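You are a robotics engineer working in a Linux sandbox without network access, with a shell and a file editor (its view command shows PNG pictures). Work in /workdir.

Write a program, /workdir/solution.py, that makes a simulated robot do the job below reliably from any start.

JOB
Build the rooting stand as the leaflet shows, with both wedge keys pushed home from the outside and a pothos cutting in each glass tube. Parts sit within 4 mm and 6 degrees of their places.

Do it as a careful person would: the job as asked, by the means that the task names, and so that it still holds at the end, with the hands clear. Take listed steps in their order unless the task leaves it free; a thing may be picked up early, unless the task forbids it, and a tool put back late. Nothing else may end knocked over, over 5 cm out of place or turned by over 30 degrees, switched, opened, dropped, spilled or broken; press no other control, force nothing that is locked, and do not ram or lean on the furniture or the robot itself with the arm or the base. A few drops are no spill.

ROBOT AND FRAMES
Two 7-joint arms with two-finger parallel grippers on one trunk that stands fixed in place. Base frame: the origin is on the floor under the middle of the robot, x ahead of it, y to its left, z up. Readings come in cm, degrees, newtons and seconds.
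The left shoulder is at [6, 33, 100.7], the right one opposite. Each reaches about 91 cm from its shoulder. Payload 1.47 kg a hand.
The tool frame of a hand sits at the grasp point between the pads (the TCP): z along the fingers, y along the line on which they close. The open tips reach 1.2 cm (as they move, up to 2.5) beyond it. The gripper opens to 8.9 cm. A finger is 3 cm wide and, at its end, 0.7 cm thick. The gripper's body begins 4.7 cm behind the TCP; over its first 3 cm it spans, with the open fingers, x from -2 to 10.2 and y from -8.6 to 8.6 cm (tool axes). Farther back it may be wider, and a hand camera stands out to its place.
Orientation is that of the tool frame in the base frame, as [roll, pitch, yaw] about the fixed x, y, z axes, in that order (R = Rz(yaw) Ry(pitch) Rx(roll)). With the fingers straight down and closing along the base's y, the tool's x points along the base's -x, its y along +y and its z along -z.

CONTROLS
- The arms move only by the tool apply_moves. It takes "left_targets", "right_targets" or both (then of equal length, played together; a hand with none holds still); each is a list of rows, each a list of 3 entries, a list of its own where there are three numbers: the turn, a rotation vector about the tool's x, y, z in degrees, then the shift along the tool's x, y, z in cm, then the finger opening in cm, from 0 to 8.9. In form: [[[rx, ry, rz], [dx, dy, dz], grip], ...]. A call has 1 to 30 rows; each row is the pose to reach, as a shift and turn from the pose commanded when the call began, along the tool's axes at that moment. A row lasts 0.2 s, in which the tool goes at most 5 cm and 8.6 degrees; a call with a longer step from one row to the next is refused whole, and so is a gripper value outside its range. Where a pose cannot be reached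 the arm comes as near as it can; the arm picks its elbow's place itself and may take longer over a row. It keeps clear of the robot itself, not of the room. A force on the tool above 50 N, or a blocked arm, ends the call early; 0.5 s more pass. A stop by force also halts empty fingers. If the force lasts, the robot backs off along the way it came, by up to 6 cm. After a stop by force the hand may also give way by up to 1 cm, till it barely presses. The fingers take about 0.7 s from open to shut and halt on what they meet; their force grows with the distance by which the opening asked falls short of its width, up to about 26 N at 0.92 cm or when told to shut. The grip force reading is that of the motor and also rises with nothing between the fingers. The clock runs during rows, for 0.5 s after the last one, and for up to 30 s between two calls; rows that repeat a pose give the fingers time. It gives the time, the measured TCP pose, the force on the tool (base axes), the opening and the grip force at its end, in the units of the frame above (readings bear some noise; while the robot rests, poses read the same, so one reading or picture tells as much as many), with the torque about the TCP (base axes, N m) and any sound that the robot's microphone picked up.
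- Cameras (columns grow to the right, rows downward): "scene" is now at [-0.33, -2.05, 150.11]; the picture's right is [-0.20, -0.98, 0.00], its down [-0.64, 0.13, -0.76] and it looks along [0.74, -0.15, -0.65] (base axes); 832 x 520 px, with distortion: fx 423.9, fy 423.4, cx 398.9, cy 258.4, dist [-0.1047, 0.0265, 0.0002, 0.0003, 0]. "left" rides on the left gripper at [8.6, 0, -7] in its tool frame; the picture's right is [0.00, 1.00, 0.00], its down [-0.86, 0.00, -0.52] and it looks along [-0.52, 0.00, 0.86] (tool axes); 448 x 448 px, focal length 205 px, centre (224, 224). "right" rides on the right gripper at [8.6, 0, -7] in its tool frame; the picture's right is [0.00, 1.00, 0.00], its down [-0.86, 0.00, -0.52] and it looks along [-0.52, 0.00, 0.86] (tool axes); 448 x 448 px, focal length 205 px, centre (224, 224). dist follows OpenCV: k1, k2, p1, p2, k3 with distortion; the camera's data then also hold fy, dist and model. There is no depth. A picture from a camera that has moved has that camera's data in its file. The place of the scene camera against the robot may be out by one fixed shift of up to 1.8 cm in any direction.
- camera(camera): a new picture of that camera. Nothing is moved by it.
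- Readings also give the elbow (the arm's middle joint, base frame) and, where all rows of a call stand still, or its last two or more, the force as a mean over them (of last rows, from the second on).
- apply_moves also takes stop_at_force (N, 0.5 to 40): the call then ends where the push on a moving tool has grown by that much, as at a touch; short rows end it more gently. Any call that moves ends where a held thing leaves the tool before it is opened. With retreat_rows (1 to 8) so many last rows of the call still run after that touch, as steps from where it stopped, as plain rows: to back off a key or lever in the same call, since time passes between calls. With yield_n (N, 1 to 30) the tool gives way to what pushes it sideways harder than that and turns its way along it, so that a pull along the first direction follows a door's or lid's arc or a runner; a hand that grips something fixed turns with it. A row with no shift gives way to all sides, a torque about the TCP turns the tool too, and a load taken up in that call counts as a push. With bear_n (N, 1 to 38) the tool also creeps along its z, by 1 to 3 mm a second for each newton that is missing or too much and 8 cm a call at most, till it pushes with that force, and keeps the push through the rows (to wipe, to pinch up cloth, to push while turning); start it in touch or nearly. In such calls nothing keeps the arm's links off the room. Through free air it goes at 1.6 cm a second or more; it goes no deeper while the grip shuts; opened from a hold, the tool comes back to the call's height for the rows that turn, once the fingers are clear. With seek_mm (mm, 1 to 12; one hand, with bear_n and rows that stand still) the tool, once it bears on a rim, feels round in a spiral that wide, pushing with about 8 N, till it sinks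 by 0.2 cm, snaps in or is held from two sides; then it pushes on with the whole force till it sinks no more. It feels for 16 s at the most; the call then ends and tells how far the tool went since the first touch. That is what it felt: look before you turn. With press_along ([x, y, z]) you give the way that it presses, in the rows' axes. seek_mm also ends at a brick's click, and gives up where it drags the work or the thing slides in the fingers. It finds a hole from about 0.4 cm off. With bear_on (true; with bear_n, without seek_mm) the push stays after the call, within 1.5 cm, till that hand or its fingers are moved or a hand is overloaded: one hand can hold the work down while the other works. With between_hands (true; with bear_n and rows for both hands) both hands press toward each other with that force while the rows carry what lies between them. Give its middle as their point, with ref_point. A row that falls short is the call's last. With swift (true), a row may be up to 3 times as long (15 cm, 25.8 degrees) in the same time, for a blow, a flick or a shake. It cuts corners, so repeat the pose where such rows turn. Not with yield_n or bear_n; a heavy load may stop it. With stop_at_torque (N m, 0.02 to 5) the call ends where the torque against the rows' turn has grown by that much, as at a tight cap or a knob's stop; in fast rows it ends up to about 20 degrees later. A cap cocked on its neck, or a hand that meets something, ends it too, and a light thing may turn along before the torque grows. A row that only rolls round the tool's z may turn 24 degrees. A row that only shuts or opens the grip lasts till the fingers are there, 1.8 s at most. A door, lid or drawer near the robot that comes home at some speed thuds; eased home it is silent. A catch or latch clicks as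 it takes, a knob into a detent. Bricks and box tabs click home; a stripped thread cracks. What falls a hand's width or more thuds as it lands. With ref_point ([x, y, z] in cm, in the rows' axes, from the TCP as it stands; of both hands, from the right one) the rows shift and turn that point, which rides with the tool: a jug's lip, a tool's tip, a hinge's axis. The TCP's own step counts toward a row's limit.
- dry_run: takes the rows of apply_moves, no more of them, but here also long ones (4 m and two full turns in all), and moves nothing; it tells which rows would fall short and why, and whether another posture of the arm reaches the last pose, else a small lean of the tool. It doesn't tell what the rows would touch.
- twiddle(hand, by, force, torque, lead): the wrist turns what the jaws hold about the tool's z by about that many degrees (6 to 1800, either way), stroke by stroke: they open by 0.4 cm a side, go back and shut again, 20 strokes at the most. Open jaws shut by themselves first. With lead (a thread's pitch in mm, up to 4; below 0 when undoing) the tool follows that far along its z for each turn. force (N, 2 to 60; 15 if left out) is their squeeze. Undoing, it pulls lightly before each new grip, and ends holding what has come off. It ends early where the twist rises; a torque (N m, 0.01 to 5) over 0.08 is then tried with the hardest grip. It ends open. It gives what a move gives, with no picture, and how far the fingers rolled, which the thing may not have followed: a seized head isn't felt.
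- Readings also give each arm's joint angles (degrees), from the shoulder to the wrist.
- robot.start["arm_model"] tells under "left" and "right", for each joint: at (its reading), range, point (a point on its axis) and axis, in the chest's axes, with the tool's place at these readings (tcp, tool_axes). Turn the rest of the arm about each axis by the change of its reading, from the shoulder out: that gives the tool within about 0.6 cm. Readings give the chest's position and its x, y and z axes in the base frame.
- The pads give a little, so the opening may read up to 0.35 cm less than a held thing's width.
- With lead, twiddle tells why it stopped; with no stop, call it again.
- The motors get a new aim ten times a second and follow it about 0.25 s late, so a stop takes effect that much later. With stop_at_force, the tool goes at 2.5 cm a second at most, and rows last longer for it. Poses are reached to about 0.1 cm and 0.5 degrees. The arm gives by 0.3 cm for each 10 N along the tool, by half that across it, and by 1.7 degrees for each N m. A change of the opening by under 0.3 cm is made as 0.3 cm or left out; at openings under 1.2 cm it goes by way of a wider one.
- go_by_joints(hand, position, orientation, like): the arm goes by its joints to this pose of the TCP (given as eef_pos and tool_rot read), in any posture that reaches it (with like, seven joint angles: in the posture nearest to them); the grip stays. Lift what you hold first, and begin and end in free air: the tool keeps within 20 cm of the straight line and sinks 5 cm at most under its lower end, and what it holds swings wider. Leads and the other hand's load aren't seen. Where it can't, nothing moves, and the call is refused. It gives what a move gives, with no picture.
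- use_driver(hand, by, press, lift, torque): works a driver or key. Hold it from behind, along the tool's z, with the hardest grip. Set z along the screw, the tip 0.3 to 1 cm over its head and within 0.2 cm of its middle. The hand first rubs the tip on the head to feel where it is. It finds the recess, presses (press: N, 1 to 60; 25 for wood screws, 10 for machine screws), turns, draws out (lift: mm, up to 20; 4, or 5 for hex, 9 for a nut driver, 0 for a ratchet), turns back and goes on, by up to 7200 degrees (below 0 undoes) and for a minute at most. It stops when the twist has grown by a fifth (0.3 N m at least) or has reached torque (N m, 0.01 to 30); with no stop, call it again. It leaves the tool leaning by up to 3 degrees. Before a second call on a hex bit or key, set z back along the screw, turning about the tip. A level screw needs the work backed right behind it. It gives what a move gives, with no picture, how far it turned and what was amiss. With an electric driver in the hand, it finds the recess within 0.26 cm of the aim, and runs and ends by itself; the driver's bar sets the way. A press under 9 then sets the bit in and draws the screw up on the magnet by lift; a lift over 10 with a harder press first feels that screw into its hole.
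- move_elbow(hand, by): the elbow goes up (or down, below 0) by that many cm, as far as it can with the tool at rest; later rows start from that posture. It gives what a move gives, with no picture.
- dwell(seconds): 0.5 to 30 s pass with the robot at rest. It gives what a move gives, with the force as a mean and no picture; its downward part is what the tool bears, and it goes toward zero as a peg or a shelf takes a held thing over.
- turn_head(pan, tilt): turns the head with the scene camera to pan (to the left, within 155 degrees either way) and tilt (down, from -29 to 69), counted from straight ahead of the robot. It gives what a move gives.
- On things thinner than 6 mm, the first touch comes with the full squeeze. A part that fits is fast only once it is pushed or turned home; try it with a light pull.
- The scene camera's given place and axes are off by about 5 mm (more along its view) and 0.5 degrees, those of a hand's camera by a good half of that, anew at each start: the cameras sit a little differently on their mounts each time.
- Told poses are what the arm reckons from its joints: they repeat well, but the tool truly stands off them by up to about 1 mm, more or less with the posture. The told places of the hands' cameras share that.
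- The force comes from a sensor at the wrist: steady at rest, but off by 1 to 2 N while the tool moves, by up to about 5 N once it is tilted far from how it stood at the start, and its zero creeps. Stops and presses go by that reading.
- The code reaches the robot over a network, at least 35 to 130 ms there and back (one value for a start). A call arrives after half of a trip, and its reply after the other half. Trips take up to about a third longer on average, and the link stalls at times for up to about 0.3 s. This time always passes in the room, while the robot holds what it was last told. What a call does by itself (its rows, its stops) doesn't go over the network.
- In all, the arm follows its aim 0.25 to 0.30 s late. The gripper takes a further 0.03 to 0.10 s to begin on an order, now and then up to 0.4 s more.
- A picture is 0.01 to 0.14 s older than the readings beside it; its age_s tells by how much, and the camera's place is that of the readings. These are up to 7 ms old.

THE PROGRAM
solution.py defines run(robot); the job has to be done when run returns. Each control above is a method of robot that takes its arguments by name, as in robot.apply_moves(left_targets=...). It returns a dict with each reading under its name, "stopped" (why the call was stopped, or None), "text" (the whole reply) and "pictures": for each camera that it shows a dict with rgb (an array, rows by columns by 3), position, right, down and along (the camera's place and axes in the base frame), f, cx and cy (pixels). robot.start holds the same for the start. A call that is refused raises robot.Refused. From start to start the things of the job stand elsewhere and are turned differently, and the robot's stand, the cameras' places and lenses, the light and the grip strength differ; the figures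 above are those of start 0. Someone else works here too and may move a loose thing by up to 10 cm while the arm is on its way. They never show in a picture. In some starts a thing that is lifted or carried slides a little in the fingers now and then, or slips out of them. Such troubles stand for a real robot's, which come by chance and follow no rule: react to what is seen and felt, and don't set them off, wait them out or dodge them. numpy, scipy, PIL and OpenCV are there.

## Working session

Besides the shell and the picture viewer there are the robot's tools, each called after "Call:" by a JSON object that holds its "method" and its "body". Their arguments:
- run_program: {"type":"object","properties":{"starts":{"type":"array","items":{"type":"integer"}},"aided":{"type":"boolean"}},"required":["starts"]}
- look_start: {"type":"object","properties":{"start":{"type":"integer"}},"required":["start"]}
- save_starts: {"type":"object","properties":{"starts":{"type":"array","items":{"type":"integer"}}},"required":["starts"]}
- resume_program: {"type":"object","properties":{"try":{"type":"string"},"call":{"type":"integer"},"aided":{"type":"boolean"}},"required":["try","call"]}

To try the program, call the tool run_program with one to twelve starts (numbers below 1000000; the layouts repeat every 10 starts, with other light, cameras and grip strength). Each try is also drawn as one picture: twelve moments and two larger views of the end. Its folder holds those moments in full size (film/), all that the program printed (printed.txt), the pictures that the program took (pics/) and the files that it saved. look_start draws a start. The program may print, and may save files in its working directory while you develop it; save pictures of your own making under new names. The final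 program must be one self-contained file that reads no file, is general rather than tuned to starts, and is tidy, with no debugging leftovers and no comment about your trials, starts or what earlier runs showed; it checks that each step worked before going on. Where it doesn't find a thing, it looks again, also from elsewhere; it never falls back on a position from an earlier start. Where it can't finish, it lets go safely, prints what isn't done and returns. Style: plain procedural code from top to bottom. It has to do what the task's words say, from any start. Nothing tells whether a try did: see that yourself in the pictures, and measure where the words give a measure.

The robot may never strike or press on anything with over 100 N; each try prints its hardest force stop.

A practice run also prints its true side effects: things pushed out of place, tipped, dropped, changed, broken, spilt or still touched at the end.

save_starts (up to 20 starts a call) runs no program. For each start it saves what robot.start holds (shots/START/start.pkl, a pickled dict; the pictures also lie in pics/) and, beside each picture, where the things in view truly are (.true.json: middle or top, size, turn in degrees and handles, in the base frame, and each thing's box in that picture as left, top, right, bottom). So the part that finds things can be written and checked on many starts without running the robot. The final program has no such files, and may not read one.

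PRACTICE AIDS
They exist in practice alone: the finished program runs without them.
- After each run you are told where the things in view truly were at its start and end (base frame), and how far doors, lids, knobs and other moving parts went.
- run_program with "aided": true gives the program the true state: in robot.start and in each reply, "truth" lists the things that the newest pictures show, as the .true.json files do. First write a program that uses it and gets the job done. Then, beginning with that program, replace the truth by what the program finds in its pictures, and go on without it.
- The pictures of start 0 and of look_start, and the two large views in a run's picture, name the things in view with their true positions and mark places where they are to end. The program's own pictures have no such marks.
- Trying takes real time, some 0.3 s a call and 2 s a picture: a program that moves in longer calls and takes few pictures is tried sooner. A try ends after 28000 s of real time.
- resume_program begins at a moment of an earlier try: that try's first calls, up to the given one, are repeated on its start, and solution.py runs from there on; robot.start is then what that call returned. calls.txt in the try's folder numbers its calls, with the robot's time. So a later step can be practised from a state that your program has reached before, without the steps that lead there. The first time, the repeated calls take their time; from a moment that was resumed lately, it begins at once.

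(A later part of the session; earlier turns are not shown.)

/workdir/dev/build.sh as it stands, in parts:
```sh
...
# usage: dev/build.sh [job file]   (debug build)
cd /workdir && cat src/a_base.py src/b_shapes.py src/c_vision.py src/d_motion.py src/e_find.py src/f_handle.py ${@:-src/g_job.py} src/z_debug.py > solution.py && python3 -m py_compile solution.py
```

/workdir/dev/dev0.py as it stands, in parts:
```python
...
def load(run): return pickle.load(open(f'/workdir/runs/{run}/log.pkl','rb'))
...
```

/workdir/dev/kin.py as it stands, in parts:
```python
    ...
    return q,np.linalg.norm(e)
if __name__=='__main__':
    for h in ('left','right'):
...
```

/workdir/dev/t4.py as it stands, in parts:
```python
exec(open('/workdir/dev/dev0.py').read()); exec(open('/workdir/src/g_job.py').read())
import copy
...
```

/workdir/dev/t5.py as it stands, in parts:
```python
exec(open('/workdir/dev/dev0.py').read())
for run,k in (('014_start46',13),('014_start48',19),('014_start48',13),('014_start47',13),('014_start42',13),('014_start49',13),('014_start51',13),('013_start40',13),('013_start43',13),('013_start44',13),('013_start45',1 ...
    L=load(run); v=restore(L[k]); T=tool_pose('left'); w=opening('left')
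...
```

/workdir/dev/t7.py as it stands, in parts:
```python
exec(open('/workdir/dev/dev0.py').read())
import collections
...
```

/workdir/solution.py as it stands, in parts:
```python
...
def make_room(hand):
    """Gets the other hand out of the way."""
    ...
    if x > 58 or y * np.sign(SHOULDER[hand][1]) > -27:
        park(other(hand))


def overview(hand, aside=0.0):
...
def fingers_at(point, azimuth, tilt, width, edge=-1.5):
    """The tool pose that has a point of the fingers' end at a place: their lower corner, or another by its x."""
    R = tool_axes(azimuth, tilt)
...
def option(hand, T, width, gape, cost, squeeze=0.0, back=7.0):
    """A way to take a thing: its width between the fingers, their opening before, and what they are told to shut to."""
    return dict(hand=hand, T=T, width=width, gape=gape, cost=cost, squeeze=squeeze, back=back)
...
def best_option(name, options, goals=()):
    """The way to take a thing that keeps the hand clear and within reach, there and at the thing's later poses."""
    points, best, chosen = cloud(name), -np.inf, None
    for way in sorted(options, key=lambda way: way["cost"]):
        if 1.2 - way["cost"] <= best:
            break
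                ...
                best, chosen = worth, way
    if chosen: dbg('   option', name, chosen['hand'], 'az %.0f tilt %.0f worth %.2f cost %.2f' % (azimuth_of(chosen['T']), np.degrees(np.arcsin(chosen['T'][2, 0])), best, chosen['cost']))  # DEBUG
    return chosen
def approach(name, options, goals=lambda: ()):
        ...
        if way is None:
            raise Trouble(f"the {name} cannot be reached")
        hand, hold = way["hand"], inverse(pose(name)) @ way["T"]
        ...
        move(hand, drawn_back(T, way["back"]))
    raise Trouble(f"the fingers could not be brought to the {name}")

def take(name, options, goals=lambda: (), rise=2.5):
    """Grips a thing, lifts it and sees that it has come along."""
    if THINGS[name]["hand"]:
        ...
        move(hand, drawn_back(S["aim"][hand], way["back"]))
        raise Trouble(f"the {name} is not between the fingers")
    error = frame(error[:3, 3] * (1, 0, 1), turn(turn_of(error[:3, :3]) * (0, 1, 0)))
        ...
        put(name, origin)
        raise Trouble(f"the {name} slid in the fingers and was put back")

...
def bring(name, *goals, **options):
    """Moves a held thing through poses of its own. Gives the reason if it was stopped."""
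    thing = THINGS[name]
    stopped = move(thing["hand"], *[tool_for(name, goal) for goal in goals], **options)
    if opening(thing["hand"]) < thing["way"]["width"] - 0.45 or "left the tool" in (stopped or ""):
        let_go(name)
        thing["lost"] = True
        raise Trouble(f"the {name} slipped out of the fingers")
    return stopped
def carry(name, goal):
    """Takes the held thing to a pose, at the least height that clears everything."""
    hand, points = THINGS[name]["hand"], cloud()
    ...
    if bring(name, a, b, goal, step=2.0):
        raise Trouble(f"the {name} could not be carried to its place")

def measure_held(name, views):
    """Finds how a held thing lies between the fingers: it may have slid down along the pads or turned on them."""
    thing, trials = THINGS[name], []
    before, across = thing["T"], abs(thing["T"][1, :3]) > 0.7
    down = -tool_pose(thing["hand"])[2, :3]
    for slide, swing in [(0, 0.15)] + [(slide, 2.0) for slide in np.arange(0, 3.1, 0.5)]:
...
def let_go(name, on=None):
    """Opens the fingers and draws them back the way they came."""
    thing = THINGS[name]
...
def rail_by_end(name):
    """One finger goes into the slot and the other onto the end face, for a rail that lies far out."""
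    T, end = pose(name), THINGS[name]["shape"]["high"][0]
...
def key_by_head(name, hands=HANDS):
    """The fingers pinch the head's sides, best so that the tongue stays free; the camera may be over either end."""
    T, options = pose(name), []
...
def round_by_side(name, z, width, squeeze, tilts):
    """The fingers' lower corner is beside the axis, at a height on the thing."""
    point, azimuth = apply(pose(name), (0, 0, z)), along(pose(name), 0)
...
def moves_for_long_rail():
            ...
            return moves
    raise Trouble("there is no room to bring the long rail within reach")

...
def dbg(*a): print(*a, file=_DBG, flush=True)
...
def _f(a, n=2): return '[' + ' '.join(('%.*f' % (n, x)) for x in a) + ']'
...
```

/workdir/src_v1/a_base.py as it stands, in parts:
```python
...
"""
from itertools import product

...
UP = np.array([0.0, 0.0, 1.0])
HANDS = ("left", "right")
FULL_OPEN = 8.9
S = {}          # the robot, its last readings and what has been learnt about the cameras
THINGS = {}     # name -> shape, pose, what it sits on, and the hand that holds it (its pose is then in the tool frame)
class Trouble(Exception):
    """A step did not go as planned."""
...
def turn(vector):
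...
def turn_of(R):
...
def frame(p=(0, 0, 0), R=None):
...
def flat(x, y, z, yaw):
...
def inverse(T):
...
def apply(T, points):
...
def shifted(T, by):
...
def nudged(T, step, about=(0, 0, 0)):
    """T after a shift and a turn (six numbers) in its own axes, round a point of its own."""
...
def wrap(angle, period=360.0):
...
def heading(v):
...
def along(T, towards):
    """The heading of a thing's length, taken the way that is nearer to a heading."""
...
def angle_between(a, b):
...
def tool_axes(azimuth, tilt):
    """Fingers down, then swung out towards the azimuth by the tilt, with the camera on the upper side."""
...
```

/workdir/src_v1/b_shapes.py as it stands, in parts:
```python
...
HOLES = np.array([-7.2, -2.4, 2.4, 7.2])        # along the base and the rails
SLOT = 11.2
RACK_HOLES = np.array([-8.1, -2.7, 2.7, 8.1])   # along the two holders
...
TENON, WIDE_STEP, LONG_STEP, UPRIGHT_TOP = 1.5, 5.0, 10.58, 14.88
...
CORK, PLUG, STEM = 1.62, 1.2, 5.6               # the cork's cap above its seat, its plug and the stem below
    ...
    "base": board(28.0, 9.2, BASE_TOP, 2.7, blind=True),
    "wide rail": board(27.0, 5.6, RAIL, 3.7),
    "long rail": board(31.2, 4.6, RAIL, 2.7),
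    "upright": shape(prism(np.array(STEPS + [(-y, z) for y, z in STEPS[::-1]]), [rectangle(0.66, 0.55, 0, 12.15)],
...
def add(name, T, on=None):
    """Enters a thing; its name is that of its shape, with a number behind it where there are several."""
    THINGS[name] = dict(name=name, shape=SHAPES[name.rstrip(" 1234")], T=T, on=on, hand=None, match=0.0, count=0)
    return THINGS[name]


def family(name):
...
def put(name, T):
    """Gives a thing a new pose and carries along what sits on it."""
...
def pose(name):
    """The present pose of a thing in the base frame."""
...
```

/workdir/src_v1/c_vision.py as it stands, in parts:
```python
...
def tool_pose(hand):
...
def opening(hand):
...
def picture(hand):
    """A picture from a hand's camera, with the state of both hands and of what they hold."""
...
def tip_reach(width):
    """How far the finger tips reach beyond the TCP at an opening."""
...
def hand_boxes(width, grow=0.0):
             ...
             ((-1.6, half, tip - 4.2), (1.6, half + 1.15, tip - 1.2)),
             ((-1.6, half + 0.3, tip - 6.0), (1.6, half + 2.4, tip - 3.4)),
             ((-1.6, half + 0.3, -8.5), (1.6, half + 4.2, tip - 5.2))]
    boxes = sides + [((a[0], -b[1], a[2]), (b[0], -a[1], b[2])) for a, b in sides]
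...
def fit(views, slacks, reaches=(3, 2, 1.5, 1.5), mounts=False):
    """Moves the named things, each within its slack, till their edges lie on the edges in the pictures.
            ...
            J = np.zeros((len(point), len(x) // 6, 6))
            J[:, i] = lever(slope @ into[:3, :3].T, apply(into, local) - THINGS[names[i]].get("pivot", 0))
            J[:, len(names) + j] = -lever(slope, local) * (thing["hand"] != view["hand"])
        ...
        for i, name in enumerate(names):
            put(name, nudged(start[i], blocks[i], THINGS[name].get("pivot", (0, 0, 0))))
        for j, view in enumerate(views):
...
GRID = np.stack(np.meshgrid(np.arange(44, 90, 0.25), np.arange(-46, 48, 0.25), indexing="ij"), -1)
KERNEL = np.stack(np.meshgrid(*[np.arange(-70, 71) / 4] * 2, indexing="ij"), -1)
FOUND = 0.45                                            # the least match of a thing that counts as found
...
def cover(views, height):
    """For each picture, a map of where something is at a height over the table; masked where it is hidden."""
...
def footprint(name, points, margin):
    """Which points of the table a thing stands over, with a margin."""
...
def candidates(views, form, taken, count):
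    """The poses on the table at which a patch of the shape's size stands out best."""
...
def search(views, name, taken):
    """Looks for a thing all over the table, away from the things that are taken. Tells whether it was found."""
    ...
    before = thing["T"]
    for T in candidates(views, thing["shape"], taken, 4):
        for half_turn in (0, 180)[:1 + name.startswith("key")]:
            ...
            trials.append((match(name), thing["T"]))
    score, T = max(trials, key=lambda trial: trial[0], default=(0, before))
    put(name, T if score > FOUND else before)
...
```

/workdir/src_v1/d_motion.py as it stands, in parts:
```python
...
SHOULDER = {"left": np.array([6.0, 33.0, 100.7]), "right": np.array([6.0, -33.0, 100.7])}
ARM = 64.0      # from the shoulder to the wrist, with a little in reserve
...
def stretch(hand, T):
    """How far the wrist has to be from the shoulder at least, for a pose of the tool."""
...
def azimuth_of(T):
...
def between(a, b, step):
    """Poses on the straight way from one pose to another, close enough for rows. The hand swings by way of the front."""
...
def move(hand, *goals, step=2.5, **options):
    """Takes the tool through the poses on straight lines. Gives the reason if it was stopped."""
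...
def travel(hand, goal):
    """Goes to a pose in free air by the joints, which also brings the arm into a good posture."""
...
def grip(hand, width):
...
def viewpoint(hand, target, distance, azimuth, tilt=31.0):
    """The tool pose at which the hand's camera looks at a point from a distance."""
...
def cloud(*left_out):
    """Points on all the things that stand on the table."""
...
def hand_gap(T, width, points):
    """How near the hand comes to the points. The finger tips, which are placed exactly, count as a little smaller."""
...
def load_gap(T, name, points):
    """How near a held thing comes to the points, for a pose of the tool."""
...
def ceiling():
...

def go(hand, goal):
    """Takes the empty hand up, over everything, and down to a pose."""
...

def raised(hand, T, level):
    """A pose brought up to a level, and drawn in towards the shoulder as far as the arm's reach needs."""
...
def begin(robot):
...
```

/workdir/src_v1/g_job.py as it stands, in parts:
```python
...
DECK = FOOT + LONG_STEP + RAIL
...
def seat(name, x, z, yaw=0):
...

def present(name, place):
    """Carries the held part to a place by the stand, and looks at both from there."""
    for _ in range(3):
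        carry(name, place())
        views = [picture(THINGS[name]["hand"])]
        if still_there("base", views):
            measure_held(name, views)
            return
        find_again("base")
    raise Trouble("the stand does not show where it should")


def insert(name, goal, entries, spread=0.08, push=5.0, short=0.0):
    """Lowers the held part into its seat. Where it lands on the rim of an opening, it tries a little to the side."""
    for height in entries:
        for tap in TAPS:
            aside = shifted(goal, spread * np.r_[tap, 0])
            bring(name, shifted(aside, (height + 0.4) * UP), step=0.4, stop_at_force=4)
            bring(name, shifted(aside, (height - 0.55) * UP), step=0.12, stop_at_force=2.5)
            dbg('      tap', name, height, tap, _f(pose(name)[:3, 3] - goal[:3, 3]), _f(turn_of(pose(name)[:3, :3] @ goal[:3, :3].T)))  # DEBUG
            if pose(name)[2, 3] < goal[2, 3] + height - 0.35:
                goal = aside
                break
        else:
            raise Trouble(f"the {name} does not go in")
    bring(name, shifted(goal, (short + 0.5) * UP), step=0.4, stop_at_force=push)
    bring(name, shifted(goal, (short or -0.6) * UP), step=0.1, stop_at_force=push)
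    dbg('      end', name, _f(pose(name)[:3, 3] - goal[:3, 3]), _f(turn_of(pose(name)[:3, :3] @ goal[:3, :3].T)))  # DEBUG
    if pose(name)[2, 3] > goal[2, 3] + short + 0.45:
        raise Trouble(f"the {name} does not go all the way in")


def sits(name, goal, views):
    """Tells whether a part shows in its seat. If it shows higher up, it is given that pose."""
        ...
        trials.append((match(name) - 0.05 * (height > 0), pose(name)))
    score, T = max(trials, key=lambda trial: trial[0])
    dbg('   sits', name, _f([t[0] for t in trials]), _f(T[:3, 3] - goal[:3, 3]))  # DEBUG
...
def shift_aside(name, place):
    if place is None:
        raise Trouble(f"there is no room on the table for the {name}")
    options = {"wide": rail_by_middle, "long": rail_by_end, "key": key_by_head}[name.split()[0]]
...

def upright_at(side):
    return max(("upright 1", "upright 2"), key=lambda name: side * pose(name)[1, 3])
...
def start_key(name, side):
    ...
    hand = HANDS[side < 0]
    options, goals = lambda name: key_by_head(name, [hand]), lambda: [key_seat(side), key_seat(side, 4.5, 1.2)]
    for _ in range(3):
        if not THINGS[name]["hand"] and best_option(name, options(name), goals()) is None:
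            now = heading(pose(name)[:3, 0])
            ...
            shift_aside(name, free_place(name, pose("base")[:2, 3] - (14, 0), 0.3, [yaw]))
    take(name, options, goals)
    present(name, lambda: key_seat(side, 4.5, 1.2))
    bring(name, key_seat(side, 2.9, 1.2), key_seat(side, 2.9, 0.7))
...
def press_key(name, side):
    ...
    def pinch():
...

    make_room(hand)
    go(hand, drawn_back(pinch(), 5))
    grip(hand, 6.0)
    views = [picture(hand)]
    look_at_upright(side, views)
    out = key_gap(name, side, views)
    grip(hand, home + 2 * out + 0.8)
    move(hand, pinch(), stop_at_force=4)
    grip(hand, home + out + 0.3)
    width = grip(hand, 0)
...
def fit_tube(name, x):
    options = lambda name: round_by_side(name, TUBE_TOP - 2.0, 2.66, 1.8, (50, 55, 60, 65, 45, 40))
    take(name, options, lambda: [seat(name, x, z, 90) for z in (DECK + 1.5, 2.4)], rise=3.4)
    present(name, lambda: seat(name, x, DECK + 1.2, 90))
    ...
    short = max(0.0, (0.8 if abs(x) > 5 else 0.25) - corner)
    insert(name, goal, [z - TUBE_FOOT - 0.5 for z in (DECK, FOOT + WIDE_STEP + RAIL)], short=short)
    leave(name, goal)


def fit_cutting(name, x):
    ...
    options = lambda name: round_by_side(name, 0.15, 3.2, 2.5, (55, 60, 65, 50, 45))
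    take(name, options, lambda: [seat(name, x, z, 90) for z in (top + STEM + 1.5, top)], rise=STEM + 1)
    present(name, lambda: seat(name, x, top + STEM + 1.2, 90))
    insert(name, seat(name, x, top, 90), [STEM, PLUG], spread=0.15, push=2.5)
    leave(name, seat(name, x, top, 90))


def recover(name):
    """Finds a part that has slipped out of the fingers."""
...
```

```bash
cd /workdir && python3 - <<'E'
import re
def sub(f, a, b, n=1):
    s=open(f).read(); assert s.count(a)>=1, (f,a); open(f,'w').write(s.replace(a,b) if n==0 else s.replace(a,b,n))
# --- shapes
sub('src/b_shapes.py','''T=T, on=on, hand=None, match=0.0, count=0)
    return THINGS[name]
''','''T=T, on=on, hand=None,
                        match=0.0, count=0, pivot=(0, 0, 0), lost=False, doubts=0)
    return THINGS[name]
''')
# --- vision
sub('src/c_vision.py','(1.6, half + 2.4, tip - 3.4)','(1.6, half + 3.0, tip - 3.4)')
sub('src/c_vision.py','(1.6, half + 4.2, tip - 5.2)','(1.6, half + 4.8, tip - 5.2)')
sub('src/c_vision.py','THINGS[names[i]].get("pivot", 0)','THINGS[names[i]]["pivot"]')
sub('src/c_vision.py','THINGS[name].get("pivot", (0, 0, 0))','THINGS[name]["pivot"]')
sub('src/c_vision.py','''    for T in candidates(views, thing["shape"], taken, 4):''','''    for T in candidates(views, thing["shape"], taken, 4) + [flat(*before[:2, 3], S["table"], heading(before[:3, 0]))]:''')
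sub('src/c_vision.py','''max(trials, key=lambda trial: trial[0], default=(0, before))''','''max(trials, key=lambda trial: trial[0])''')
# --- motion
s=open('src/d_motion.py').read()
a=s.index('def go(hand, goal):'); b=s.index('def raised(')
s=s[:a]+'''def go(hand, goal, width=None):
    """Takes the empty hand up, over everything, and down to a pose. The fingers get their width before it comes down."""
    now, level, points = S["aim"][hand], max(ceiling(), S["table"] + 15) + 9, cloud()
    width = width or opening(hand)
    near = np.linalg.norm(now[:3, 3] - goal[:3, 3]) < 12 and angle_between(now[:3, 0], goal[:3, 0]) < 35
    over = now
    if not (near and min(hand_gap(T, max(width, opening(hand)), points) for T in between(now, goal, 1.5)) > 1.0):
        if now[2, 3] < level - 1:
            move(hand, raised(hand, now, level))
        over = raised(hand, goal, level)
        travel(hand, over)
    if abs(opening(hand) - width) > 0.2:
        grip(hand, width)
    if over is not goal:
        move(hand, goal)


'''+s[b:]
open('src/d_motion.py','w').write(s)
E
cat > src/e_find.py <<'E'

# ---------------------------------------------------------------- finding the things

LOOKOUTS = {"left": [((58, 28), 32, 0), ((63, 6), 33, -15), ((68, 26), 31, 35)],
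            "right": [((57, -30), 34, 0), ((66, -20), 34, 15), ((62, -2), 33, 65)]}
PARKED = {"left": ((47, 36, 29), 0, 31), "right": ((54, -29, 27), 70, 70)}     # from where the right hand watches
SEEN_BY = {"base": "left", "wide rail": "left", "long rail": "left", "block": "left",
           "tube holder": "right", "cutting holder": "right", "key 1": "left", "key 2": "left"}
RESTING = np.array([0.3, 0.3, 0.06, 0.03, 0.03, 1.5])       # slack of a thing on the table whose place is known
SEATED = np.array([0.05, 0.05, 0.04, 0.4, 0.4, 1.0])        # and of a part that sits in another


def other(hand):
    return HANDS[hand == "left"]


def held_by(hand):
    return next((name for name, thing in THINGS.items() if thing["hand"] == hand), None)


def park(hand):
    """Takes a hand, with what it may hold, to its own side."""
    place, azimuth, tilt = PARKED[hand]
    place, name = place + S["table"] * UP, held_by(hand)
    if name:
        carry(name, frame(place + (0, np.sign(place[1]) * 4, 0), S["aim"][hand][:3, :3]) @ THINGS[name]["T"])
    elif np.linalg.norm(S["aim"][hand][:3, 3] - place) > 1:
        go(hand, frame(place, tool_axes(azimuth, tilt)))


def overview(hand, aside=0.0):
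    """Pictures of the hand's half of the table from above."""
    park(other(hand))
    views = []
    for (x, y), distance, azimuth in LOOKOUTS[hand]:
        go(hand, viewpoint(hand, (x - aside, y + aside, S["table"] + 1), distance, azimuth + 4 * aside), FULL_OPEN)
        views.append(picture(hand))
    return views


def roots():
    return [name for name, thing in THINGS.items() if thing["on"] is None and thing["hand"] is None]


def root(name):
    return root(THINGS[name]["on"]) if THINGS[name]["on"] else name


def enter(name):
    """Enters a thing that is still to be found, with what it holds."""
    nowhere = flat(0, 0, -100, 0 if "holder" in name else 90)
    add(name, nowhere)
    contents = {"block": ("upright", (-2.8, 2.8), 0.3), "tube holder": ("tube", RACK_HOLES, 0.6),
                "cutting holder": ("cutting", RACK_HOLES, 7.4)}
    if name in contents:
        kind, places, z = contents[name]
        for k, x in enumerate(places):
            add(f"{kind} {k + 1}", nowhere @ flat(x, 0, z, 0), name)


def survey():
    """Finds all the things, the height of the table and the cameras' places on the hands."""
    for hand in HANDS:
        move(hand, raised(hand, S["aim"][hand], S["table"] + 29))
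    views = {hand: overview(hand) for hand in HANDS[::-1]}
    for name, hand in SEEN_BY.items():
        taken = roots()
        enter(name)
        if not search(views[hand], name, taken):
            find_again(name)
    park("right")
    close = []
    for azimuth, tilt in ((-70, 31), (10, 55)):
        go("left", viewpoint("left", apply(pose("base"), (0, 0, 1)) - (3, 0, 0), 24, azimuth, tilt))
        close.append(picture("left"))
    views = views["left"] + views["right"] + close + [picture("right")]
    fit(views, {name: RESTING + (0, 0, 0.5, 0, 0, 0) for name in roots()}, mounts=True)
    S["table"] = float(np.mean([pose(name)[2, 3] for name in ("base", "wide rail", "long rail")]))
    for name in roots():
        put(name, flat(*pose(name)[:2, 3], S["table"], heading(pose(name)[:3, 0])))
    fit(views, {name: RESTING for name in roots()}, mounts=True)
    S["bare"] = cover(views[:-1], 0).min(0).filled(1) < 0.5
    S["bare"] |= np.any([footprint(name, GRID, 1.0) for name in roots()], 0)
    S["bare"] = cv2.medianBlur(np.uint8(S["bare"]), 7) > 0


def look_for(name):
    """Searches the table for a thing, from one set of places after another. Tells whether it was found."""
    first = SEEN_BY.get(name, "left")
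    THINGS[name]["lost"] = not any(
        not held_by(hand) and search(overview(hand, aside), name, [n for n in roots() if n != name])
        for hand, aside in ((first, 0), (other(first), 0), (first, 4), (other(first), 4)))
    dbg('   LOOKED FOR', name, THINGS[name]['lost'], S.get('trials'), _f(pose(name)[:3, 3]))  # DEBUG
    return not THINGS[name]["lost"]


def find_again(name):
    if not look_for(name):
        raise Trouble(f"the {name} was not found")


def grounded(name, T):
    """A pose of a thing, raised or lowered till it rests on the table."""
    return shifted(T, (S["table"] - apply(T, THINGS[name]["shape"]["points"])[:, 2].min()) * UP)


def still_there(name, views):
    """Tells whether a thing shows where it was or close by, and makes its pose more exact."""
    bottom = root(name)
    before, trials = grounded(bottom, pose(bottom)), []
    for shift in [0 * UP] + [0.5 * turn(angle * UP)[:, 0] for angle in range(0, 360, 60)]:
        put(bottom, shifted(before, shift))
        fit(views, {bottom: RESTING}, (4, 3, 2, 1.5))
        trials.append((match(bottom) - 0.06 * shift.any(), pose(bottom)))
        if trials[0][0] > 0.68:
            break
    score, T = max(trials, key=lambda trial: trial[0])
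    there = score > 0.5 and np.linalg.norm(T[:3, 3] - before[:3, 3]) < 0.8
    put(bottom, T if there else before)
    dbg('   there?', name, '%.2f %.2f' % (score, match(name)), THINGS[name]['count'], len(trials), (T[:3, 3] - before[:3, 3]).round(2), '%.2f' % wrap(heading(T[:3, 0]) - heading(before[:3, 0])))  # DEBUG
    return there


def all_in_place(views):
    """Tells whether all that should show in the pictures does. What does not is looked for."""
    missing = []
    for name in roots():
        before = pose(name)
        fit(views, {name: RESTING}, (4, 3, 2, 1.5))
        put(name, before)
        if match(name) < 0.28 and THINGS[name]["count"] >= 25 and THINGS[name]["doubts"] < 2:
            missing.append(name)
            dbg('   MISSING', name, '%.2f' % match(name), THINGS[name]['count'])  # DEBUG
    for name in missing:
        THINGS[name]["doubts"] += 1
        look_for(name)
    return not missing


def leans_anew(name, views):
    """An upright stands loosely in the block. Tells whether it shows with another lean than it had, and gives it that."""
    if THINGS[name]["on"] != "block":
        return False
    before, trials = pose(name), []
    for lean in (0, -12, -6, 6, 12):
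        put(name, nudged(before, np.array([0, 0, 0, 0, lean, 0.0]), (0, 0, 0.7)))
        fit(views, {name: np.array([0.1, 0.1, 0.05, 0.3, 1.5, 1.0])}, (4, 3, 2, 1.5))
        trials.append((match(name) - 0.25 * (lean != 0), pose(name)))
    score, T = max(trials, key=lambda trial: trial[0])
    anew = score > 0.3 and angle_between(T[:3, 2], before[:3, 2]) > 3
    put(name, T if anew else before)
    dbg('   lean?', name, _f([t[0] for t in trials]), anew)  # DEBUG
    return anew
E
cat > src/f_handle.py <<'E'

# ---------------------------------------------------------------- taking and carrying

def fingers_at(point, azimuth, tilt, width, edge=-1.5):
    """The tool pose that has a point of the fingers' end at a place: their lower corner, or another by its x."""
    R = tool_axes(azimuth, tilt)
    return frame(np.asarray(point, float) - R @ (edge, 0, tip_reach(width)), R)


def option(hand, T, width, gape, cost, squeeze=0.0, back=7.0):
    """A way to take a thing: its width between the fingers, their opening before, and what they are told to shut to."""
    return dict(hand=hand, T=T, width=width, gape=gape, cost=cost, squeeze=squeeze, back=back)


def drawn_back(T, by):
    return T @ frame((0, 0, -by))


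def best_option(name, options, goals):
    """The way to take a thing that keeps the hand clear and within reach, there and at the thing's later poses.

    The first of these is where it will be let go.
    """
    points, best, chosen = cloud(name), -np.inf, None
    for way in sorted(options, key=lambda way: way["cost"]):
        if 1.2 - way["cost"] <= best:
            break
        hand, poses = way["hand"], [way["T"]] + [goal @ inverse(pose(name)) @ way["T"] for goal in goals]
        lifted = shifted(way["T"], max(T[2, 3] - way["T"][2, 3] + 2 for T in poses) * UP)
        over = max(stretch(hand, T) for T in poses + [lifted, drawn_back(way["T"], way["back"])]) - ARM
        if over < 0.6 and all(abs(azimuth_of(T)) < 135 for T in poses):
            for T in poses[:2]:
                back = drawn_back(T, way["back"])
                poses += [drawn_back(T, 3), back] + [raised(hand, back, back[2, 3] + z) for z in (3, 6, 9)]
            gap = min(hand_gap(T, way["gape"], points) for T in poses)
            worth = min(gap, 1.2) - way["cost"] - max(0, over + 1) / 2
            if gap > 0.05 and worth > best:
                best, chosen = worth, way
    if chosen: dbg('   option', name, chosen['hand'], 'az %.0f tilt %.0f worth %.2f cost %.2f' % (azimuth_of(chosen['T']), np.degrees(np.arcsin(chosen['T'][2, 0])), best, chosen['cost']))  # DEBUG
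    return chosen


def approach(name, options, goals):
    """Brings the open fingers round a thing, looking on the way whether all is still where it was."""
    for _ in range(5):
        way = best_option(name, options(name), goals())
        if way is None:
            raise Trouble(f"the {name} cannot be reached")
        hand, hold = way["hand"], inverse(pose(name)) @ way["T"]
        park(other(hand))
        go(hand, drawn_back(way["T"], way["back"]), way["gape"])
        views = [picture(hand)]
        if leans_anew(name, views):
            continue
        if not still_there(name, views):
            find_again(root(name))
        elif all_in_place(views):
            T = pose(name) @ hold
            if not move(hand, drawn_back(T, 4), T, stop_at_force=5) and still_there(name, [picture(hand)]):
                if np.linalg.norm((pose(name) @ hold - tool_pose(hand))[:3, 3]) < 0.4:
                    return way, hold
            move(hand, drawn_back(T, way["back"]))
    raise Trouble(f"the fingers could not be brought to the {name}")


def take(name, options, goals, rise=2.5):
    """Grips a thing, lifts it and sees that it has come along."""
    thing = THINGS[name]
    if thing["hand"]:
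        return
    way, hold = approach(name, options, goals)
    hand, origin = way["hand"], pose(name)
    error = inverse(origin @ hold) @ tool_pose(hand)
    if abs(grip(hand, way["squeeze"]) - way["width"] + 0.05) > 0.3:
        grip(hand, way["gape"])
        move(hand, drawn_back(S["aim"][hand], way["back"]))
        raise Trouble(f"the {name} is not between the fingers")
    error = frame(error[:3, 3] * (1, 0, 1), turn(turn_of(error[:3, :3]) * (0, 1, 0)))
    thing.update(origin=(thing["on"], origin), hand=hand, on=None, T=inverse(hold @ error), way=way, rise=rise,
                 pivot=apply(hold, (-0.5, 0, tip_reach(way["width"]) - 1)))
    bring(name, pose(name) @ frame(rise * UP), step=1.0)
    score = measure_held(name, picture(hand))
    if pose(name)[2, 3] < origin[2, 3] + rise - 0.45:
        lower_back(name)
        raise Trouble(f"the {name} slid in the fingers and was put back")
    if score > 0.6:
        # The fingers centre what they hold, so what seems to be left over is an error in the camera's place.
        across = 0.7 * apply(thing["T"], thing["pivot"])[1] * np.array([0, -1, 0])
        S["camera"][hand], thing["T"] = shifted(S["camera"][hand], across), shifted(thing["T"], across)
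        dbg('   across', hand, _f(across))  # DEBUG


def tool_for(name, goal):
    return goal @ inverse(THINGS[name]["T"])


def bring(name, *goals, **options):
    """Moves a held thing through poses of its own. Gives the reason if it was stopped."""
    thing = THINGS[name]
    stopped = move(thing["hand"], *[tool_for(name, goal) for goal in goals], **options)
    if opening(thing["hand"]) < thing["way"]["width"] - 0.45 or "left the tool" in (stopped or ""):
        let_go(name)
        thing["on"], thing["T"] = thing["origin"]
        thing["lost"] = True
        raise Trouble(f"the {name} slipped out of the fingers")
    return stopped


def carry(name, goal):
    """Takes the held thing to a pose, at the least height that clears everything."""
    hand, points = THINGS[name]["hand"], cloud()
    start = S["aim"][hand] @ THINGS[name]["T"]
    lowest = max(start[2, 3], goal[2, 3], S["table"] + 3.8)
    for level in np.arange(lowest, max(lowest + 1, S["table"] + 30), 1.0):
        a, b = (shifted(T, (level - T[2, 3]) * UP) for T in (start, goal))
        path = between(tool_for(name, a), tool_for(name, b), 1.5)[1:-1]
        if all(hand_gap(T, opening(hand), points) > 0.9 and load_gap(T, name, points) > 1.3 for T in path):
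            break
    if bring(name, a, b, goal, step=2.0):
        raise Trouble(f"the {name} could not be carried to its place")


def measure_held(name, view):
    """Finds how a held thing lies between the fingers: it may have slid down along the pads or turned on them.

    An upright shows only its edge to the camera of the hand that holds it, so the other hand looks as well.
    """
    thing, trials = THINGS[name], []
    views = [view] + [picture(other(thing["hand"])) for _ in range(name.startswith("upright"))]
    before, across = thing["T"], abs(thing["T"][1, :3]) > 0.7
    down = -tool_pose(thing["hand"])[2, :3]
    for slide, swing in [(0, 0.15)] + [(slide, 2.0) for slide in np.arange(0, 3.1, 0.5)]:
        thing["T"] = shifted(before, slide * down)
        fit(views, {name: np.r_[np.where(across, 0.06, 0.2), np.where(across, swing, 0.15)]}, (4, 3, 2, 1.5))
        trials.append((match(name) - (0.05 + 3 / (thing["count"] + 5)) * (swing > 1) - 0.02 * (slide > 0), thing["T"]))
    score, thing["T"] = max(trials, key=lambda trial: trial[0])
    d = inverse(before) @ thing["T"]; dbg('   held', name, _f([t[0] for t in trials]), thing['count'], _f(apply(d, thing['pivot']) - thing['pivot']), _f(turn_of(d[:3, :3])))  # DEBUG
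    return score


def let_go(name, on=None):
    """Opens the fingers and draws them back the way they came."""
    thing = THINGS[name]
    hand, way = thing["hand"], thing["way"]
    thing.update(T=pose(name), hand=None, on=on, pivot=(0, 0, 0))
    grip(hand, way["gape"])
    move(hand, drawn_back(S["aim"][hand], way["back"]), step=1.5)
    return hand


def lower_back(name):
    """Lowers the held thing to where it was taken from and lets go."""
    on, origin = THINGS[name]["origin"]
    bring(name, origin @ frame(-0.1 * UP), step=0.15, stop_at_force=2.5)
    let_go(name, on)
    put(name, origin)


def put_back():
    """Returns whatever the hands hold to where it was taken from."""
    for name in filter(None, map(held_by, HANDS)):
        thing = THINGS[name]
        carry(name, thing["origin"][1] @ frame(thing["rise"] * UP))
        measure_held(name, picture(thing["hand"]))
        lower_back(name)


def set_down(name, place):
    """Carries the held thing to a free place on the table and leaves it there."""
    hand = THINGS[name]["hand"]
    for _ in range(3):
        goal = place()
        carry(name, shifted(goal, 3.8 * UP))
        view = picture(hand)
        measure_held(name, view)
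        if all_in_place([view]):
            bring(name, shifted(goal, 0.6 * UP), step=0.4, stop_at_force=4)
            bring(name, shifted(goal, -0.1 * UP), step=0.15, stop_at_force=2.5)
            if pose(name)[2, 3] < S["table"] + 0.5:
                break
    else:
        raise Trouble(f"the {name} could not be set down")
    let_go(name)
    put(name, flat(*pose(name)[:2, 3], S["table"], heading(pose(name)[:3, 0])))
    if not still_there(name, [picture(hand)]):
        find_again(name)


# ---------------------------------------------------------------- ways to take the parts

def rail_by_middle(name):
    T, width = pose(name), 2 * THINGS[name]["shape"]["high"][1]
    options = []
    for hand, towards in (("left", -90), ("right", 90)):
        azimuth = along(T, towards)
        for tilt, off in product((10, 15, 20, 25, 30), (0, 1, 2)):
            point = T[:3, 3] + 0.2 * UP - turn(azimuth * UP)[:, 0] * (off + np.interp(tilt, (10, 30), (1.3, 0.4)))
            options.append(option(hand, fingers_at(point, azimuth, tilt, width), width, width + 0.7,
                                  0.15 * off + 0.01 * tilt + 0.2 * (hand == "right")))
    return options


def rail_by_end(name):
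    """One finger goes into the slot and the other onto the end face, for a rail that lies far out."""
    T, (end, _, top) = pose(name), THINGS[name]["shape"]["high"]
    width, options = end - SLOT - 0.65, []
    azimuth = along(T, -90) + 90
    for (hand, side), (tilt, depth) in product(zip(HANDS, (1, -1)), ((45, 1.05), (53, 1.0), (60, 0.95), (37, 1.0), (30, 0.95), (22, 0.8))):
        middle = depth / np.tan(np.radians(2 * tilt))
        point = apply(flat(*T[:3, 3], azimuth), (-middle, side * (end - width / 2), top - depth))
        options.append(option(hand, fingers_at(point, azimuth, tilt, width), width, width + 0.6,
                              1.5 - depth + 0.3 * (hand == "right")))
    return options


def upright_by_top(name):
    T = pose(name)
    return [option("left", T @ fingers_at((0, 0, UPRIGHT_TOP - 4.5), 90 * np.sign(T[0, 1]), tilt, 1.2, 0.0),
                   1.2, 3.0, 0.01 * tilt, back=8.5) for tilt in range(10, 70, 5)]


def key_by_head(name, hands=HANDS):
    """The fingers pinch the head's sides, best so that the tongue stays free; the camera may be over either end."""
    T, options = pose(name), []
    hands = [hand for hand in hands if abs(T[1, 3] - SHOULDER[hand][1]) < 48]
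    for hand, side, lean, off in product(hands, (1, -1), (0, 7, 14, 21, 30, -12, -24, -36), (1.05, 0.2, -0.6)):
        height = 0.3 + 1.5 * abs(np.sin(np.radians(lean)))
        point = apply(T, (1.2 + off - (1.3 - height) * np.tan(np.radians(lean)), 0, height))
        grasp = fingers_at(point, heading(-side * T[:3, 0]), side * lean, 1.2, 0.0)
        options.append(option(hand, grasp, 1.2, 2.6, 0.01 * abs(lean) + 0.15 * (side < 0) + 0.3 * (1.05 - off)))
    return options


def round_by_side(name, z, width, squeeze, tilts):
    """The fingers' lower corner is beside the axis, at a height on the thing."""
    point, azimuth = apply(pose(name), (0, 0, z)), along(pose(name), 0)
    return [option("right", fingers_at(point, azimuth, tilt, width), width, width + 0.8, 0.01 * abs(tilt - tilts[0]), squeeze)
            for tilt in tilts]


# ---------------------------------------------------------------- making room

def free_place(name, near, pull, yaws=None, least=0.25):
    """The roomiest pose for a thing on the table, not behind the base, drawn towards a point; or None."""
    taken = np.any([footprint(n, GRID, 0.1) for n in roots() if n != name], 0)
    to_things, to_edge = (cv2.distanceTransform(np.uint8(m), cv2.DIST_L2, 5) / 4 for m in (~taken, S["bare"]))
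    half, (best, place) = THINGS[name]["shape"]["high"][:2], (-np.inf, None)
    for yaw in yaws or np.arange(-12, 13, 3) + 90 * np.sign(pose(name)[1, 0] + 1e-9):
        local = KERNEL @ turn((0, 0, yaw))[:2, :2]
        body, fingers = (abs(local) < half).all(-1), (abs(local) < half + (0.9, 1.35)).all(-1)
        room = np.minimum(cv2.erode(to_things, np.uint8(fingers)), cv2.erode(to_edge, np.uint8(body), borderValue=0))
        merit = np.minimum(room, 2.0) - pull * np.linalg.norm(GRID - near, axis=-1)
        merit[(room < least) | (GRID[..., 0] > (72 if name == "base" else min(pose("base")[0, 3], 68)))] = -np.inf
        cell = np.unravel_index(merit.argmax(), merit.shape)
        if merit[cell] > best:
            best, place = merit[cell], flat(*GRID[cell], S["table"], yaw)
    return place


def shift_aside(name, near, pull, yaws=None):
    """Moves a thing to a free place on the table."""
    def place():
        T = free_place(name, near, pull, yaws)
        if T is None:
            raise Trouble(f"there is no room on the table for the {name}")
        return T

    def options(name):
        return key_by_head(name) if "key" in name else rail_by_end(name) + rail_by_middle(name) * ("rail" in name)

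    take(name, options, lambda: [place()])
    set_down(name, place)


def next_move():
    """The first of the fewest moves of things on the table that end with the long rail in front of the base."""
    y = pose("base")[1, 3]
    back, front, last = ("wide rail", (100, y), 2.0), ("wide rail", (0, y), 2.0), ("long rail", (54, y + 2), 0.03)
    keys = [(f"key {k}", (54, 42), 0.3) for k in (1, 2)]
    before = {name: pose(name) for name in roots()}
    for plan in ([last], [back, last], [front, last], keys + [last], keys + [back, last], keys + [front, last]):
        moves = []
        for name, near, pull in plan:
            place = free_place(name, near, pull, least=0.35)
            if place is not None and np.linalg.norm(place[:3, 3] - pose(name)[:3, 3]) > 2:
                moves.append((name, near, pull))
                put(name, place)
        for name, T in before.items():
            put(name, T)
        if last in moves:
            return moves[0]
    raise Trouble("there is no room to bring the long rail within reach")


def bring_near(name):
    """Makes room in front of the base and lays the long rail there: behind the stand it would be out of reach."""
    put_back()
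    for _ in range(8):
        if pose(name)[0, 3] < pose("base")[0, 3]:
            return
        shift_aside(*next_move())
    raise Trouble(f"the {name} could not be brought within reach")


def make_takeable(name, options, goals, yaw):
    """Moves a thing to open table, turning it towards a heading, till it can be taken in a way that suits its seat."""
    for _ in range(3):
        if THINGS[name]["hand"] or best_option(name, options(name), goals()):
            return
        now = heading(pose(name)[:3, 0])
        shift_aside(name, pose("base")[:2, 3] - (14, 0), 0.3, [now + np.clip(wrap(yaw - now), -90, 90)])
E
python3 - <<'E'
def sub(f, a, b, n=1):
    s=open(f).read(); assert s.count(a)>=1, (f,a); open(f,'w').write(s.replace(a,b) if n==0 else s.replace(a,b,n))
f='/workdir/src/g_job.py'
s=open(f).read()
a=s.index('def present('); b=s.index('def sits(')
s=s[:a]+'''def present(name, place):
    """Carries the held part to a place by the stand, and looks at both from there."""
    for _ in range(3):
        carry(name, place())
        view = picture(THINGS[name]["hand"])
        if still_there("base", [view]):
            measure_held(name, view)
            return
        find_again("base")
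    raise Trouble("the stand does not show where it should")


def feel_in(name, goal, entries, spread=0.08, push=5.0, short=0.0):
    """Lowers the held part into its seat. Where it lands on the rim of an opening, it tries a little to the side."""
    for height in entries:
        for tap in TAPS:
            aside = shifted(goal, spread * np.r_[tap, 0])
            bring(name, shifted(aside, (height + 0.4) * UP), step=0.4, stop_at_force=4)
            bring(name, shifted(aside, (height - 0.55) * UP), step=0.12, stop_at_force=2.5)
            dbg('      tap', name, height, tap, _f(pose(name)[:3, 3] - goal[:3, 3]), _f(turn_of(pose(name)[:3, :3] @ goal[:3, :3].T)))  # DEBUG
            if pose(name)[2, 3] < goal[2, 3] + height - 0.35:
                goal = aside
                break
        else:
            raise Trouble(f"the {name} does not go in")
    bring(name, shifted(goal, (short + 0.5) * UP), step=0.4, stop_at_force=push)
    landed = bring(name, shifted(goal, (short or -0.9) * UP), step=0.1, stop_at_force=push)
    dbg('      end', name, _f(pose(name)[:3, 3] - goal[:3, 3]), _f(turn_of(pose(name)[:3, :3] @ goal[:3, :3].T)))  # DEBUG
    if pose(name)[2, 3] > goal[2, 3] + short + 0.45 or not (landed or short):
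        raise Trouble(f"the {name} does not come to rest in its seat")


'''+s[b:]
a=s.index('def sits('); b=s.index('def upright_at(')
s=s[:a]+'''def sits(name, local, views):
    """Tells whether a part shows in its seat, given in the base's frame. If it shows higher up, it gets that pose."""
    thing, trials = THINGS[name], []
    thing.update(on="base", T=pose("base") @ local)
    if not still_there("base", views):
        return False
    goal = pose(name)
    for height in (0, 0.8, 1.6, 2.4):
        put(name, shifted(goal, height * UP))
        fit(views, {name: SEATED * (2, 2, 2, 1, 1, 1)})
        trials.append((match(name) - 0.05 * (height > 0), pose(name)))
    score, T = max(trials, key=lambda trial: trial[0])
    dbg('   sits', name, _f([t[0] for t in trials]), _f(T[:3, 3] - goal[:3, 3]))  # DEBUG
    high = T[2, 3] > goal[2, 3] + 0.4
    thing.update(lost=score < FOUND, T=T if high else goal)
    return score >= FOUND and not high


def insert(name, goal, entries, **how):
    """Puts the held part into its seat and sees that it sits there, if need be from other places too."""
    thing = THINGS[name]
    hand, local = thing["hand"], inverse(pose("base")) @ goal
    try:
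        feel_in(name, goal, entries, **how)
        let_go(name, "base")
    except Trouble:
        if thing["hand"]:
            raise
    for azimuth in (None, 0, 35):
        if azimuth is not None:
            top = apply(pose("base") @ local, thing["shape"]["level"] * UP)
            go(hand, viewpoint(hand, top, 24, azimuth * (1 if hand == "right" else -1), 65))
        if sits(name, local, [picture(hand)]):
            return
    if thing["lost"]:
        thing["on"], thing["T"] = thing["origin"]
    raise Trouble(f"the {name} does not sit in its place")


def fit_upright(name, x):
    take(name, upright_by_top, lambda: [seat(name, x, FOOT + h) for h in (0, 3)])
    present(name, lambda: seat(name, x, FOOT + TENON + 1.3))
    insert(name, seat(name, x, FOOT), [TENON])


def fit_rail(name, step):
    over = FOOT + UPRIGHT_TOP + 1.0

    def goals():
        return [seat(name, 0, z) for z in (FOOT + step, over)]

    make_takeable(name, rail_by_middle, goals, heading(goals()[0][:3, 0]))
    take(name, rail_by_middle, goals)
    present(name, lambda: shifted(seat(name, 0, over), (-5, 0, 0)))
    bring(name, seat(name, 0, over))
    insert(name, seat(name, 0, FOOT + step), [z - step for z in (UPRIGHT_TOP, LONG_STEP) if z > step])


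'''+s[b:]
a=s.index('    options, goals = lambda name: key_by_head'); b=s.index('    take(name, options, goals)\n    present(name, lambda: key_seat')
s=s[:a]+'''    options, goals = lambda name: key_by_head(name, [hand]), lambda: [key_seat(side), key_seat(side, 4.5, 1.2)]
    make_takeable(name, options, goals, heading(key_seat(side)[:3, 0]))
'''+s[b:]
s=s.replace('''    make_room(hand)
    go(hand, drawn_back(pinch(), 5))
    grip(hand, 6.0)
''','''    park(other(hand))
    go(hand, drawn_back(pinch(), 5), 6.0)
''')
s=s.replace('''    out = key_gap(name, side, views)
    grip(''','''    out = key_gap(name, side, views)
    if out < 0.25:
        return
    grip(''')
s=s.replace('for z in (DECK + 1.5, 2.4)]','for z in (2.4, DECK + 1.5)]').replace('for z in (top + STEM + 1.5, top)]','for z in (top, top + STEM + 1.5)]')
s=s.replace('''short=short)
    leave(name, goal)
''','''short=short)
''').replace('''push=2.5)
    leave(name, seat(name, x, top, 90))
''','''push=2.5)
''')
a=s.index('def recover(')
s=s[:a]+'''# ---------------------------------------------------------------- the job

def attempt(step, name, *arguments):
    """Runs a step. After trouble it looks for what is lost and tries again; after more, from the beginning."""
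    for count in range(6):
        try:
            if count in (2, 4):
                put_back()
                for hand in HANDS:
                    all_in_place(overview(hand))
            for lost in [n for n in roots() if THINGS[n]["lost"]]:
                look_for(lost)
            if THINGS[name]["lost"] and name in roots():
                raise Trouble(f"the {name} was not found")
            return step(name, *arguments)
        except (Trouble, S["robot"].Refused) as trouble:
            print(f"Try {count + 1}: {trouble}")
            dbg('TROUBLE', trouble)  # DEBUG
    raise Trouble(f"the {name} is not in its place")


def in_order(kind, count, key):
    return sorted((f"{kind} {k + 1}" for k in range(count)), key=lambda name: pose(name)[key])


def steps():
    """The steps of the job, in the leaflet's order."""
    keys = list(zip(in_order("key", 2, (1, 0)), (-1, 1)))
    return ([(bring_near, "long rail")]
            + [(fit_upright, name, x) for name, x in zip(in_order("upright", 2, (1, 3)), (-SLOT, SLOT))]
            + [(fit_rail, "wide rail", WIDE_STEP), (fit_rail, "long rail", LONG_STEP)]
            + [(step, *key) for key in keys for step in (start_key, press_key)]
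            + [(fit_tube, name, x) for name, x in zip(in_order("tube", 4, (0, 3)), HOLES[::-1])]
            + [(press_key, *key) for key in keys[::-1]]
            + [(fit_cutting, name, x) for name, x in zip(in_order("cutting", 4, (0, 3)), HOLES[::-1])])


def stand_clear():
    """Puts back what is still held and takes the hands away."""
    for action in (put_back, lambda: park("left"), lambda: park("right")):
        try:
            action()
        except (Trouble, S["robot"].Refused) as trouble:
            print(f"While standing clear: {trouble}")


def run(robot):
    begin(robot)
    left_to_do = None
    try:
        survey()
        left_to_do = steps()
        while left_to_do:
            attempt(*left_to_do[0])
            left_to_do.pop(0)
        print("The rooting stand is built.")
    except (Trouble, robot.Refused) as trouble:
        parts = dict.fromkeys(step[1] for step in left_to_do) if left_to_do else ["all parts"]
        print(f"Stopped: {trouble}. Not done: {', '.join(parts)}.")
    stand_clear()
'''
open(f,'w').write(s)
E
sed -i 's/^from itertools import product/from itertools import product/' src/a_base.py; dev/build.sh && grep -n "make_room\|leave(\|turned_like" solution.py
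```

```text
(no output)
```

```bash
cd /workdir && nproc && cat > dev/mock.py <<'E'
# usage: mock.py N [thing]   kinematic dry run of the job on all layouts, with one random displacement
import os; os.environ['OMP_NUM_THREADS']='1'; os.environ['OPENBLAS_NUM_THREADS']='1'
exec(open('/workdir/dev/dev0.py').read()); exec(open('/workdir/src/g_job.py').read())
import copy, multiprocessing as mp
cv2.setNumThreads(1)
def _f(a,n=2): return np.round(a,n)
RUNS=['013_start40','014_start51','014_start42','013_start43','014_start54','013_start45','014_start46','014_start47','014_start48','014_start49']
class R:
    class Refused(Exception): pass
NOTES=[]; VERB=False
def dbg(*a):
    if VERB and 'option' in a[0]: print(*a)
def tool_pose(hand): return S['aim'][hand]
def opening(hand): return S['w'][hand]
def force(hand): return np.zeros(3)
def check(hand,T,what):
    s=stretch(hand,T)
    if s>64.8: NOTES.append(('reach',S['step'],round(s,1)))
    g=hand_gap(T,opening(hand),cloud(S['step'][1],*S.get('skip',())))
    if g<0.02 and S['step'][0]!='press_key': NOTES.append(('touch',S['step'],what,hand))
def move(hand,*goals,step=2.5,**o):
    if o.get('stop_at_force',9)>4.5 and step>0.5:
        for a,b in zip((S['aim'][hand],)+goals,goals):
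            for T in between(a,b,2.5): check(hand,T,'move')
    elif stretch(hand,goals[-1])>64.8: NOTES.append(('reach',S['step'],round(stretch(hand,goals[-1]),1)))
    S['aim'][hand]=goals[-1]
def travel(hand,goal): S['aim'][hand]=goal; check(hand,goal,'travel')
def grip(hand,w):
    S['w'][hand]=w if w>2.55 else S['way']['width'] if S['step'][0]!='press_key' else 2.78
    return S['w'][hand]
_best=best_option
def best_option(name,o,g):
    S['way']=_best(name,o,g); S['skip']=(name,); return S['way']
def picture(hand): return None
def still_there(n,v): return True
def all_in_place(v): return True
def leans_anew(n,v): return False
def measure_held(n,v): return 0
def look_at_upright(s,v): pass
def key_gap(n,side,v):
    put(n,key_seat(side)); S['gap']=S.get('gap',0)+1; return 1.1*(S['gap'] in (1,3))
def feel_in(name,goal,entries,short=0,**k): bring(name,shifted(goal,short*UP),step=1)
def sits(name,local,v): THINGS[name].update(on='base',T=pose('base')@local); return True
STATE={}
for r in RUNS:
    L=load(r); STATE[r]={k:x for k,x in [l for l in L if 'bare' in l['state']][0].items() if k!='truth'}
def displace(name,rng):
    T=pose(name); others=np.any([footprint(n,GRID,0.8) for n in roots() if n!=name],0)|~S['bare']
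    for _ in range(200):
        a=rng.uniform(0,360); d=rng.uniform(3,10)
        put(name,shifted(T,d*turn(a*UP)[:,0]))
        if not (footprint(name,GRID,0.2)&others).any() and pose(name)[0,3]<87: return (pose(name)[:2,3]-T[:2,3]).round(1)
    put(name,T)
def one(job):
    r,seed,which=job
    l=STATE[r]; THINGS.clear()
    for n,t in l['things'].items(): add(n,t['T'],t['on'])
    S.update(copy.deepcopy(l['state'])); S.update(robot=R,w={h:8.9 for h in HANDS},gap=0,step=('start',''))
    S['aim']={h:frame(np.array(PARKED[h][0])+74*UP,tool_axes(*PARKED[h][1:])) for h in HANDS}
    NOTES.clear(); rng=np.random.default_rng(seed*10+RUNS.index(r)); todo=steps(); ev=None
    when=rng.choice([0,0,1,1,2,3,4,5,9,15]) if seed else -1
    for k,(step,name,*a) in enumerate(todo):
        if k==when:
            n=which or str(rng.choice([n for n in roots()])); 
            if n in roots(): ev=(n,k,displace(n,rng),pose(n)[:2,3].round(1))
        S['step']=(step.__name__,name)
        try: step(name,*a)
        except Trouble as t: NOTES.append(('TROUBLE',S['step'],str(t))); break
    return r[-2:],seed,ev,sorted({n[:2]:n for n in NOTES}.values())
if __name__=='__main__':
    N=int(sys.argv[1]); which=sys.argv[2] if len(sys.argv)>2 and sys.argv[2]!='any' else None
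    if len(sys.argv)>3:
        VERB=True; print(one(([r for r in RUNS if r.endswith(sys.argv[3])][0],N,which))); sys.exit()
    jobs=[(r,s,which) for s in (range(1,N+1) if N else [0]) for r in RUNS]; bad=0
    with mp.Pool() as p:
        for r,seed,ev,notes in p.imap(one,jobs):
            if notes: bad+=1; print(r,seed,ev,notes[:3])
    print(bad,'of',len(jobs))
E
time python3 dev/mock.py 0; python3 dev/mock.py 0 any 48
```

```text
2
0 of 10
   option wide rail left az -85 tilt 10 worth 1.10 cost 0.10
   option long rail left az 1 tilt 45 worth 0.75 cost 0.45
   option upright 1 left az 2 tilt 65 worth 0.55 cost 0.65
   option upright 2 left az 2 tilt 10 worth 1.10 cost 0.10
   option wide rail left az -90 tilt 10 worth 0.36 cost 0.10
   option wide rail left az -90 tilt 10 worth 0.36 cost 0.10
   option long rail left az -90 tilt 10 worth 0.81 cost 0.10
   option long rail left az -90 tilt 10 worth 0.81 cost 0.10
   option key 1 left az 106 tilt -24 worth 0.96 cost 0.24
   option key 1 right az 92 tilt 0 worth 0.22 cost 0.00
   option key 1 right az 92 tilt 0 worth 0.22 cost 0.00
   option key 2 left az -93 tilt 0 worth 0.24 cost 0.00
   option key 2 left az -93 tilt 0 worth 0.24 cost 0.00
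   option tube 1 right az -0 tilt 50 worth 0.53 cost 0.00
   option tube 2 right az -0 tilt 50 worth 0.89 cost 0.00
   option tube 3 right az -0 tilt 50 worth 0.89 cost 0.00
   option tube 4 right az -0 tilt 50 worth 0.53 cost 0.00
   option cutting 1 right az -3 tilt 55 worth 0.15 cost 0.00
   option cutting 2 right az -3 tilt 65 worth -0.01 cost 0.10
   option cutting 3 right az -3 tilt 65 worth -0.01 cost 0.10
   option cutting 4 right az -3 tilt 65 worth -0.01 cost 0.10
('48', 0, None, [])
real	0m24.816s
user	0m47.710s
sys	0m0.449s
```

```bash
cd /workdir && sed -i 's/(1.6, half + 3.0, tip - 3.4)/(1.6, half + 2.4, tip - 3.4)/' src/c_vision.py && python3 dev/mock.py 0 any 48 | head -4; time python3 dev/mock.py 10 "long rail" | cut -c1-260
```

```text
   option wide rail left az -85 tilt 10 worth 1.10 cost 0.10
   option long rail left az 1 tilt 45 worth 0.75 cost 0.45
   option upright 1 left az 2 tilt 40 worth 0.71 cost 0.40
   option upright 2 left az 2 tilt 10 worth 1.10 cost 0.10
48 3 ('long rail', 1, array([-0.8,  9.7]), array([57.2, 10.4])) [('TROUBLE', ('fit_rail', 'wide rail'), 'there is no room on the table for the wide rail')]
48 6 ('long rail', 2, array([-0.9,  8.1]), array([57.1,  8.9])) [('TROUBLE', ('fit_rail', 'wide rail'), 'there is no room on the table for the wide rail')]
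48 8 ('long rail', 3, array([-0.9,  4.2]), array([57.1,  5. ])) [('TROUBLE', ('fit_rail', 'wide rail'), 'there is no room on the table for the wide rail')]
48 9 ('long rail', 1, array([-0.9,  3.5]), array([57.1,  4.2])) [('TROUBLE', ('fit_rail', 'wide rail'), 'there is no room on the table for the wide rail')]
4 of 100
real	3m58.494s
user	7m51.881s
sys	0m0.269s
```

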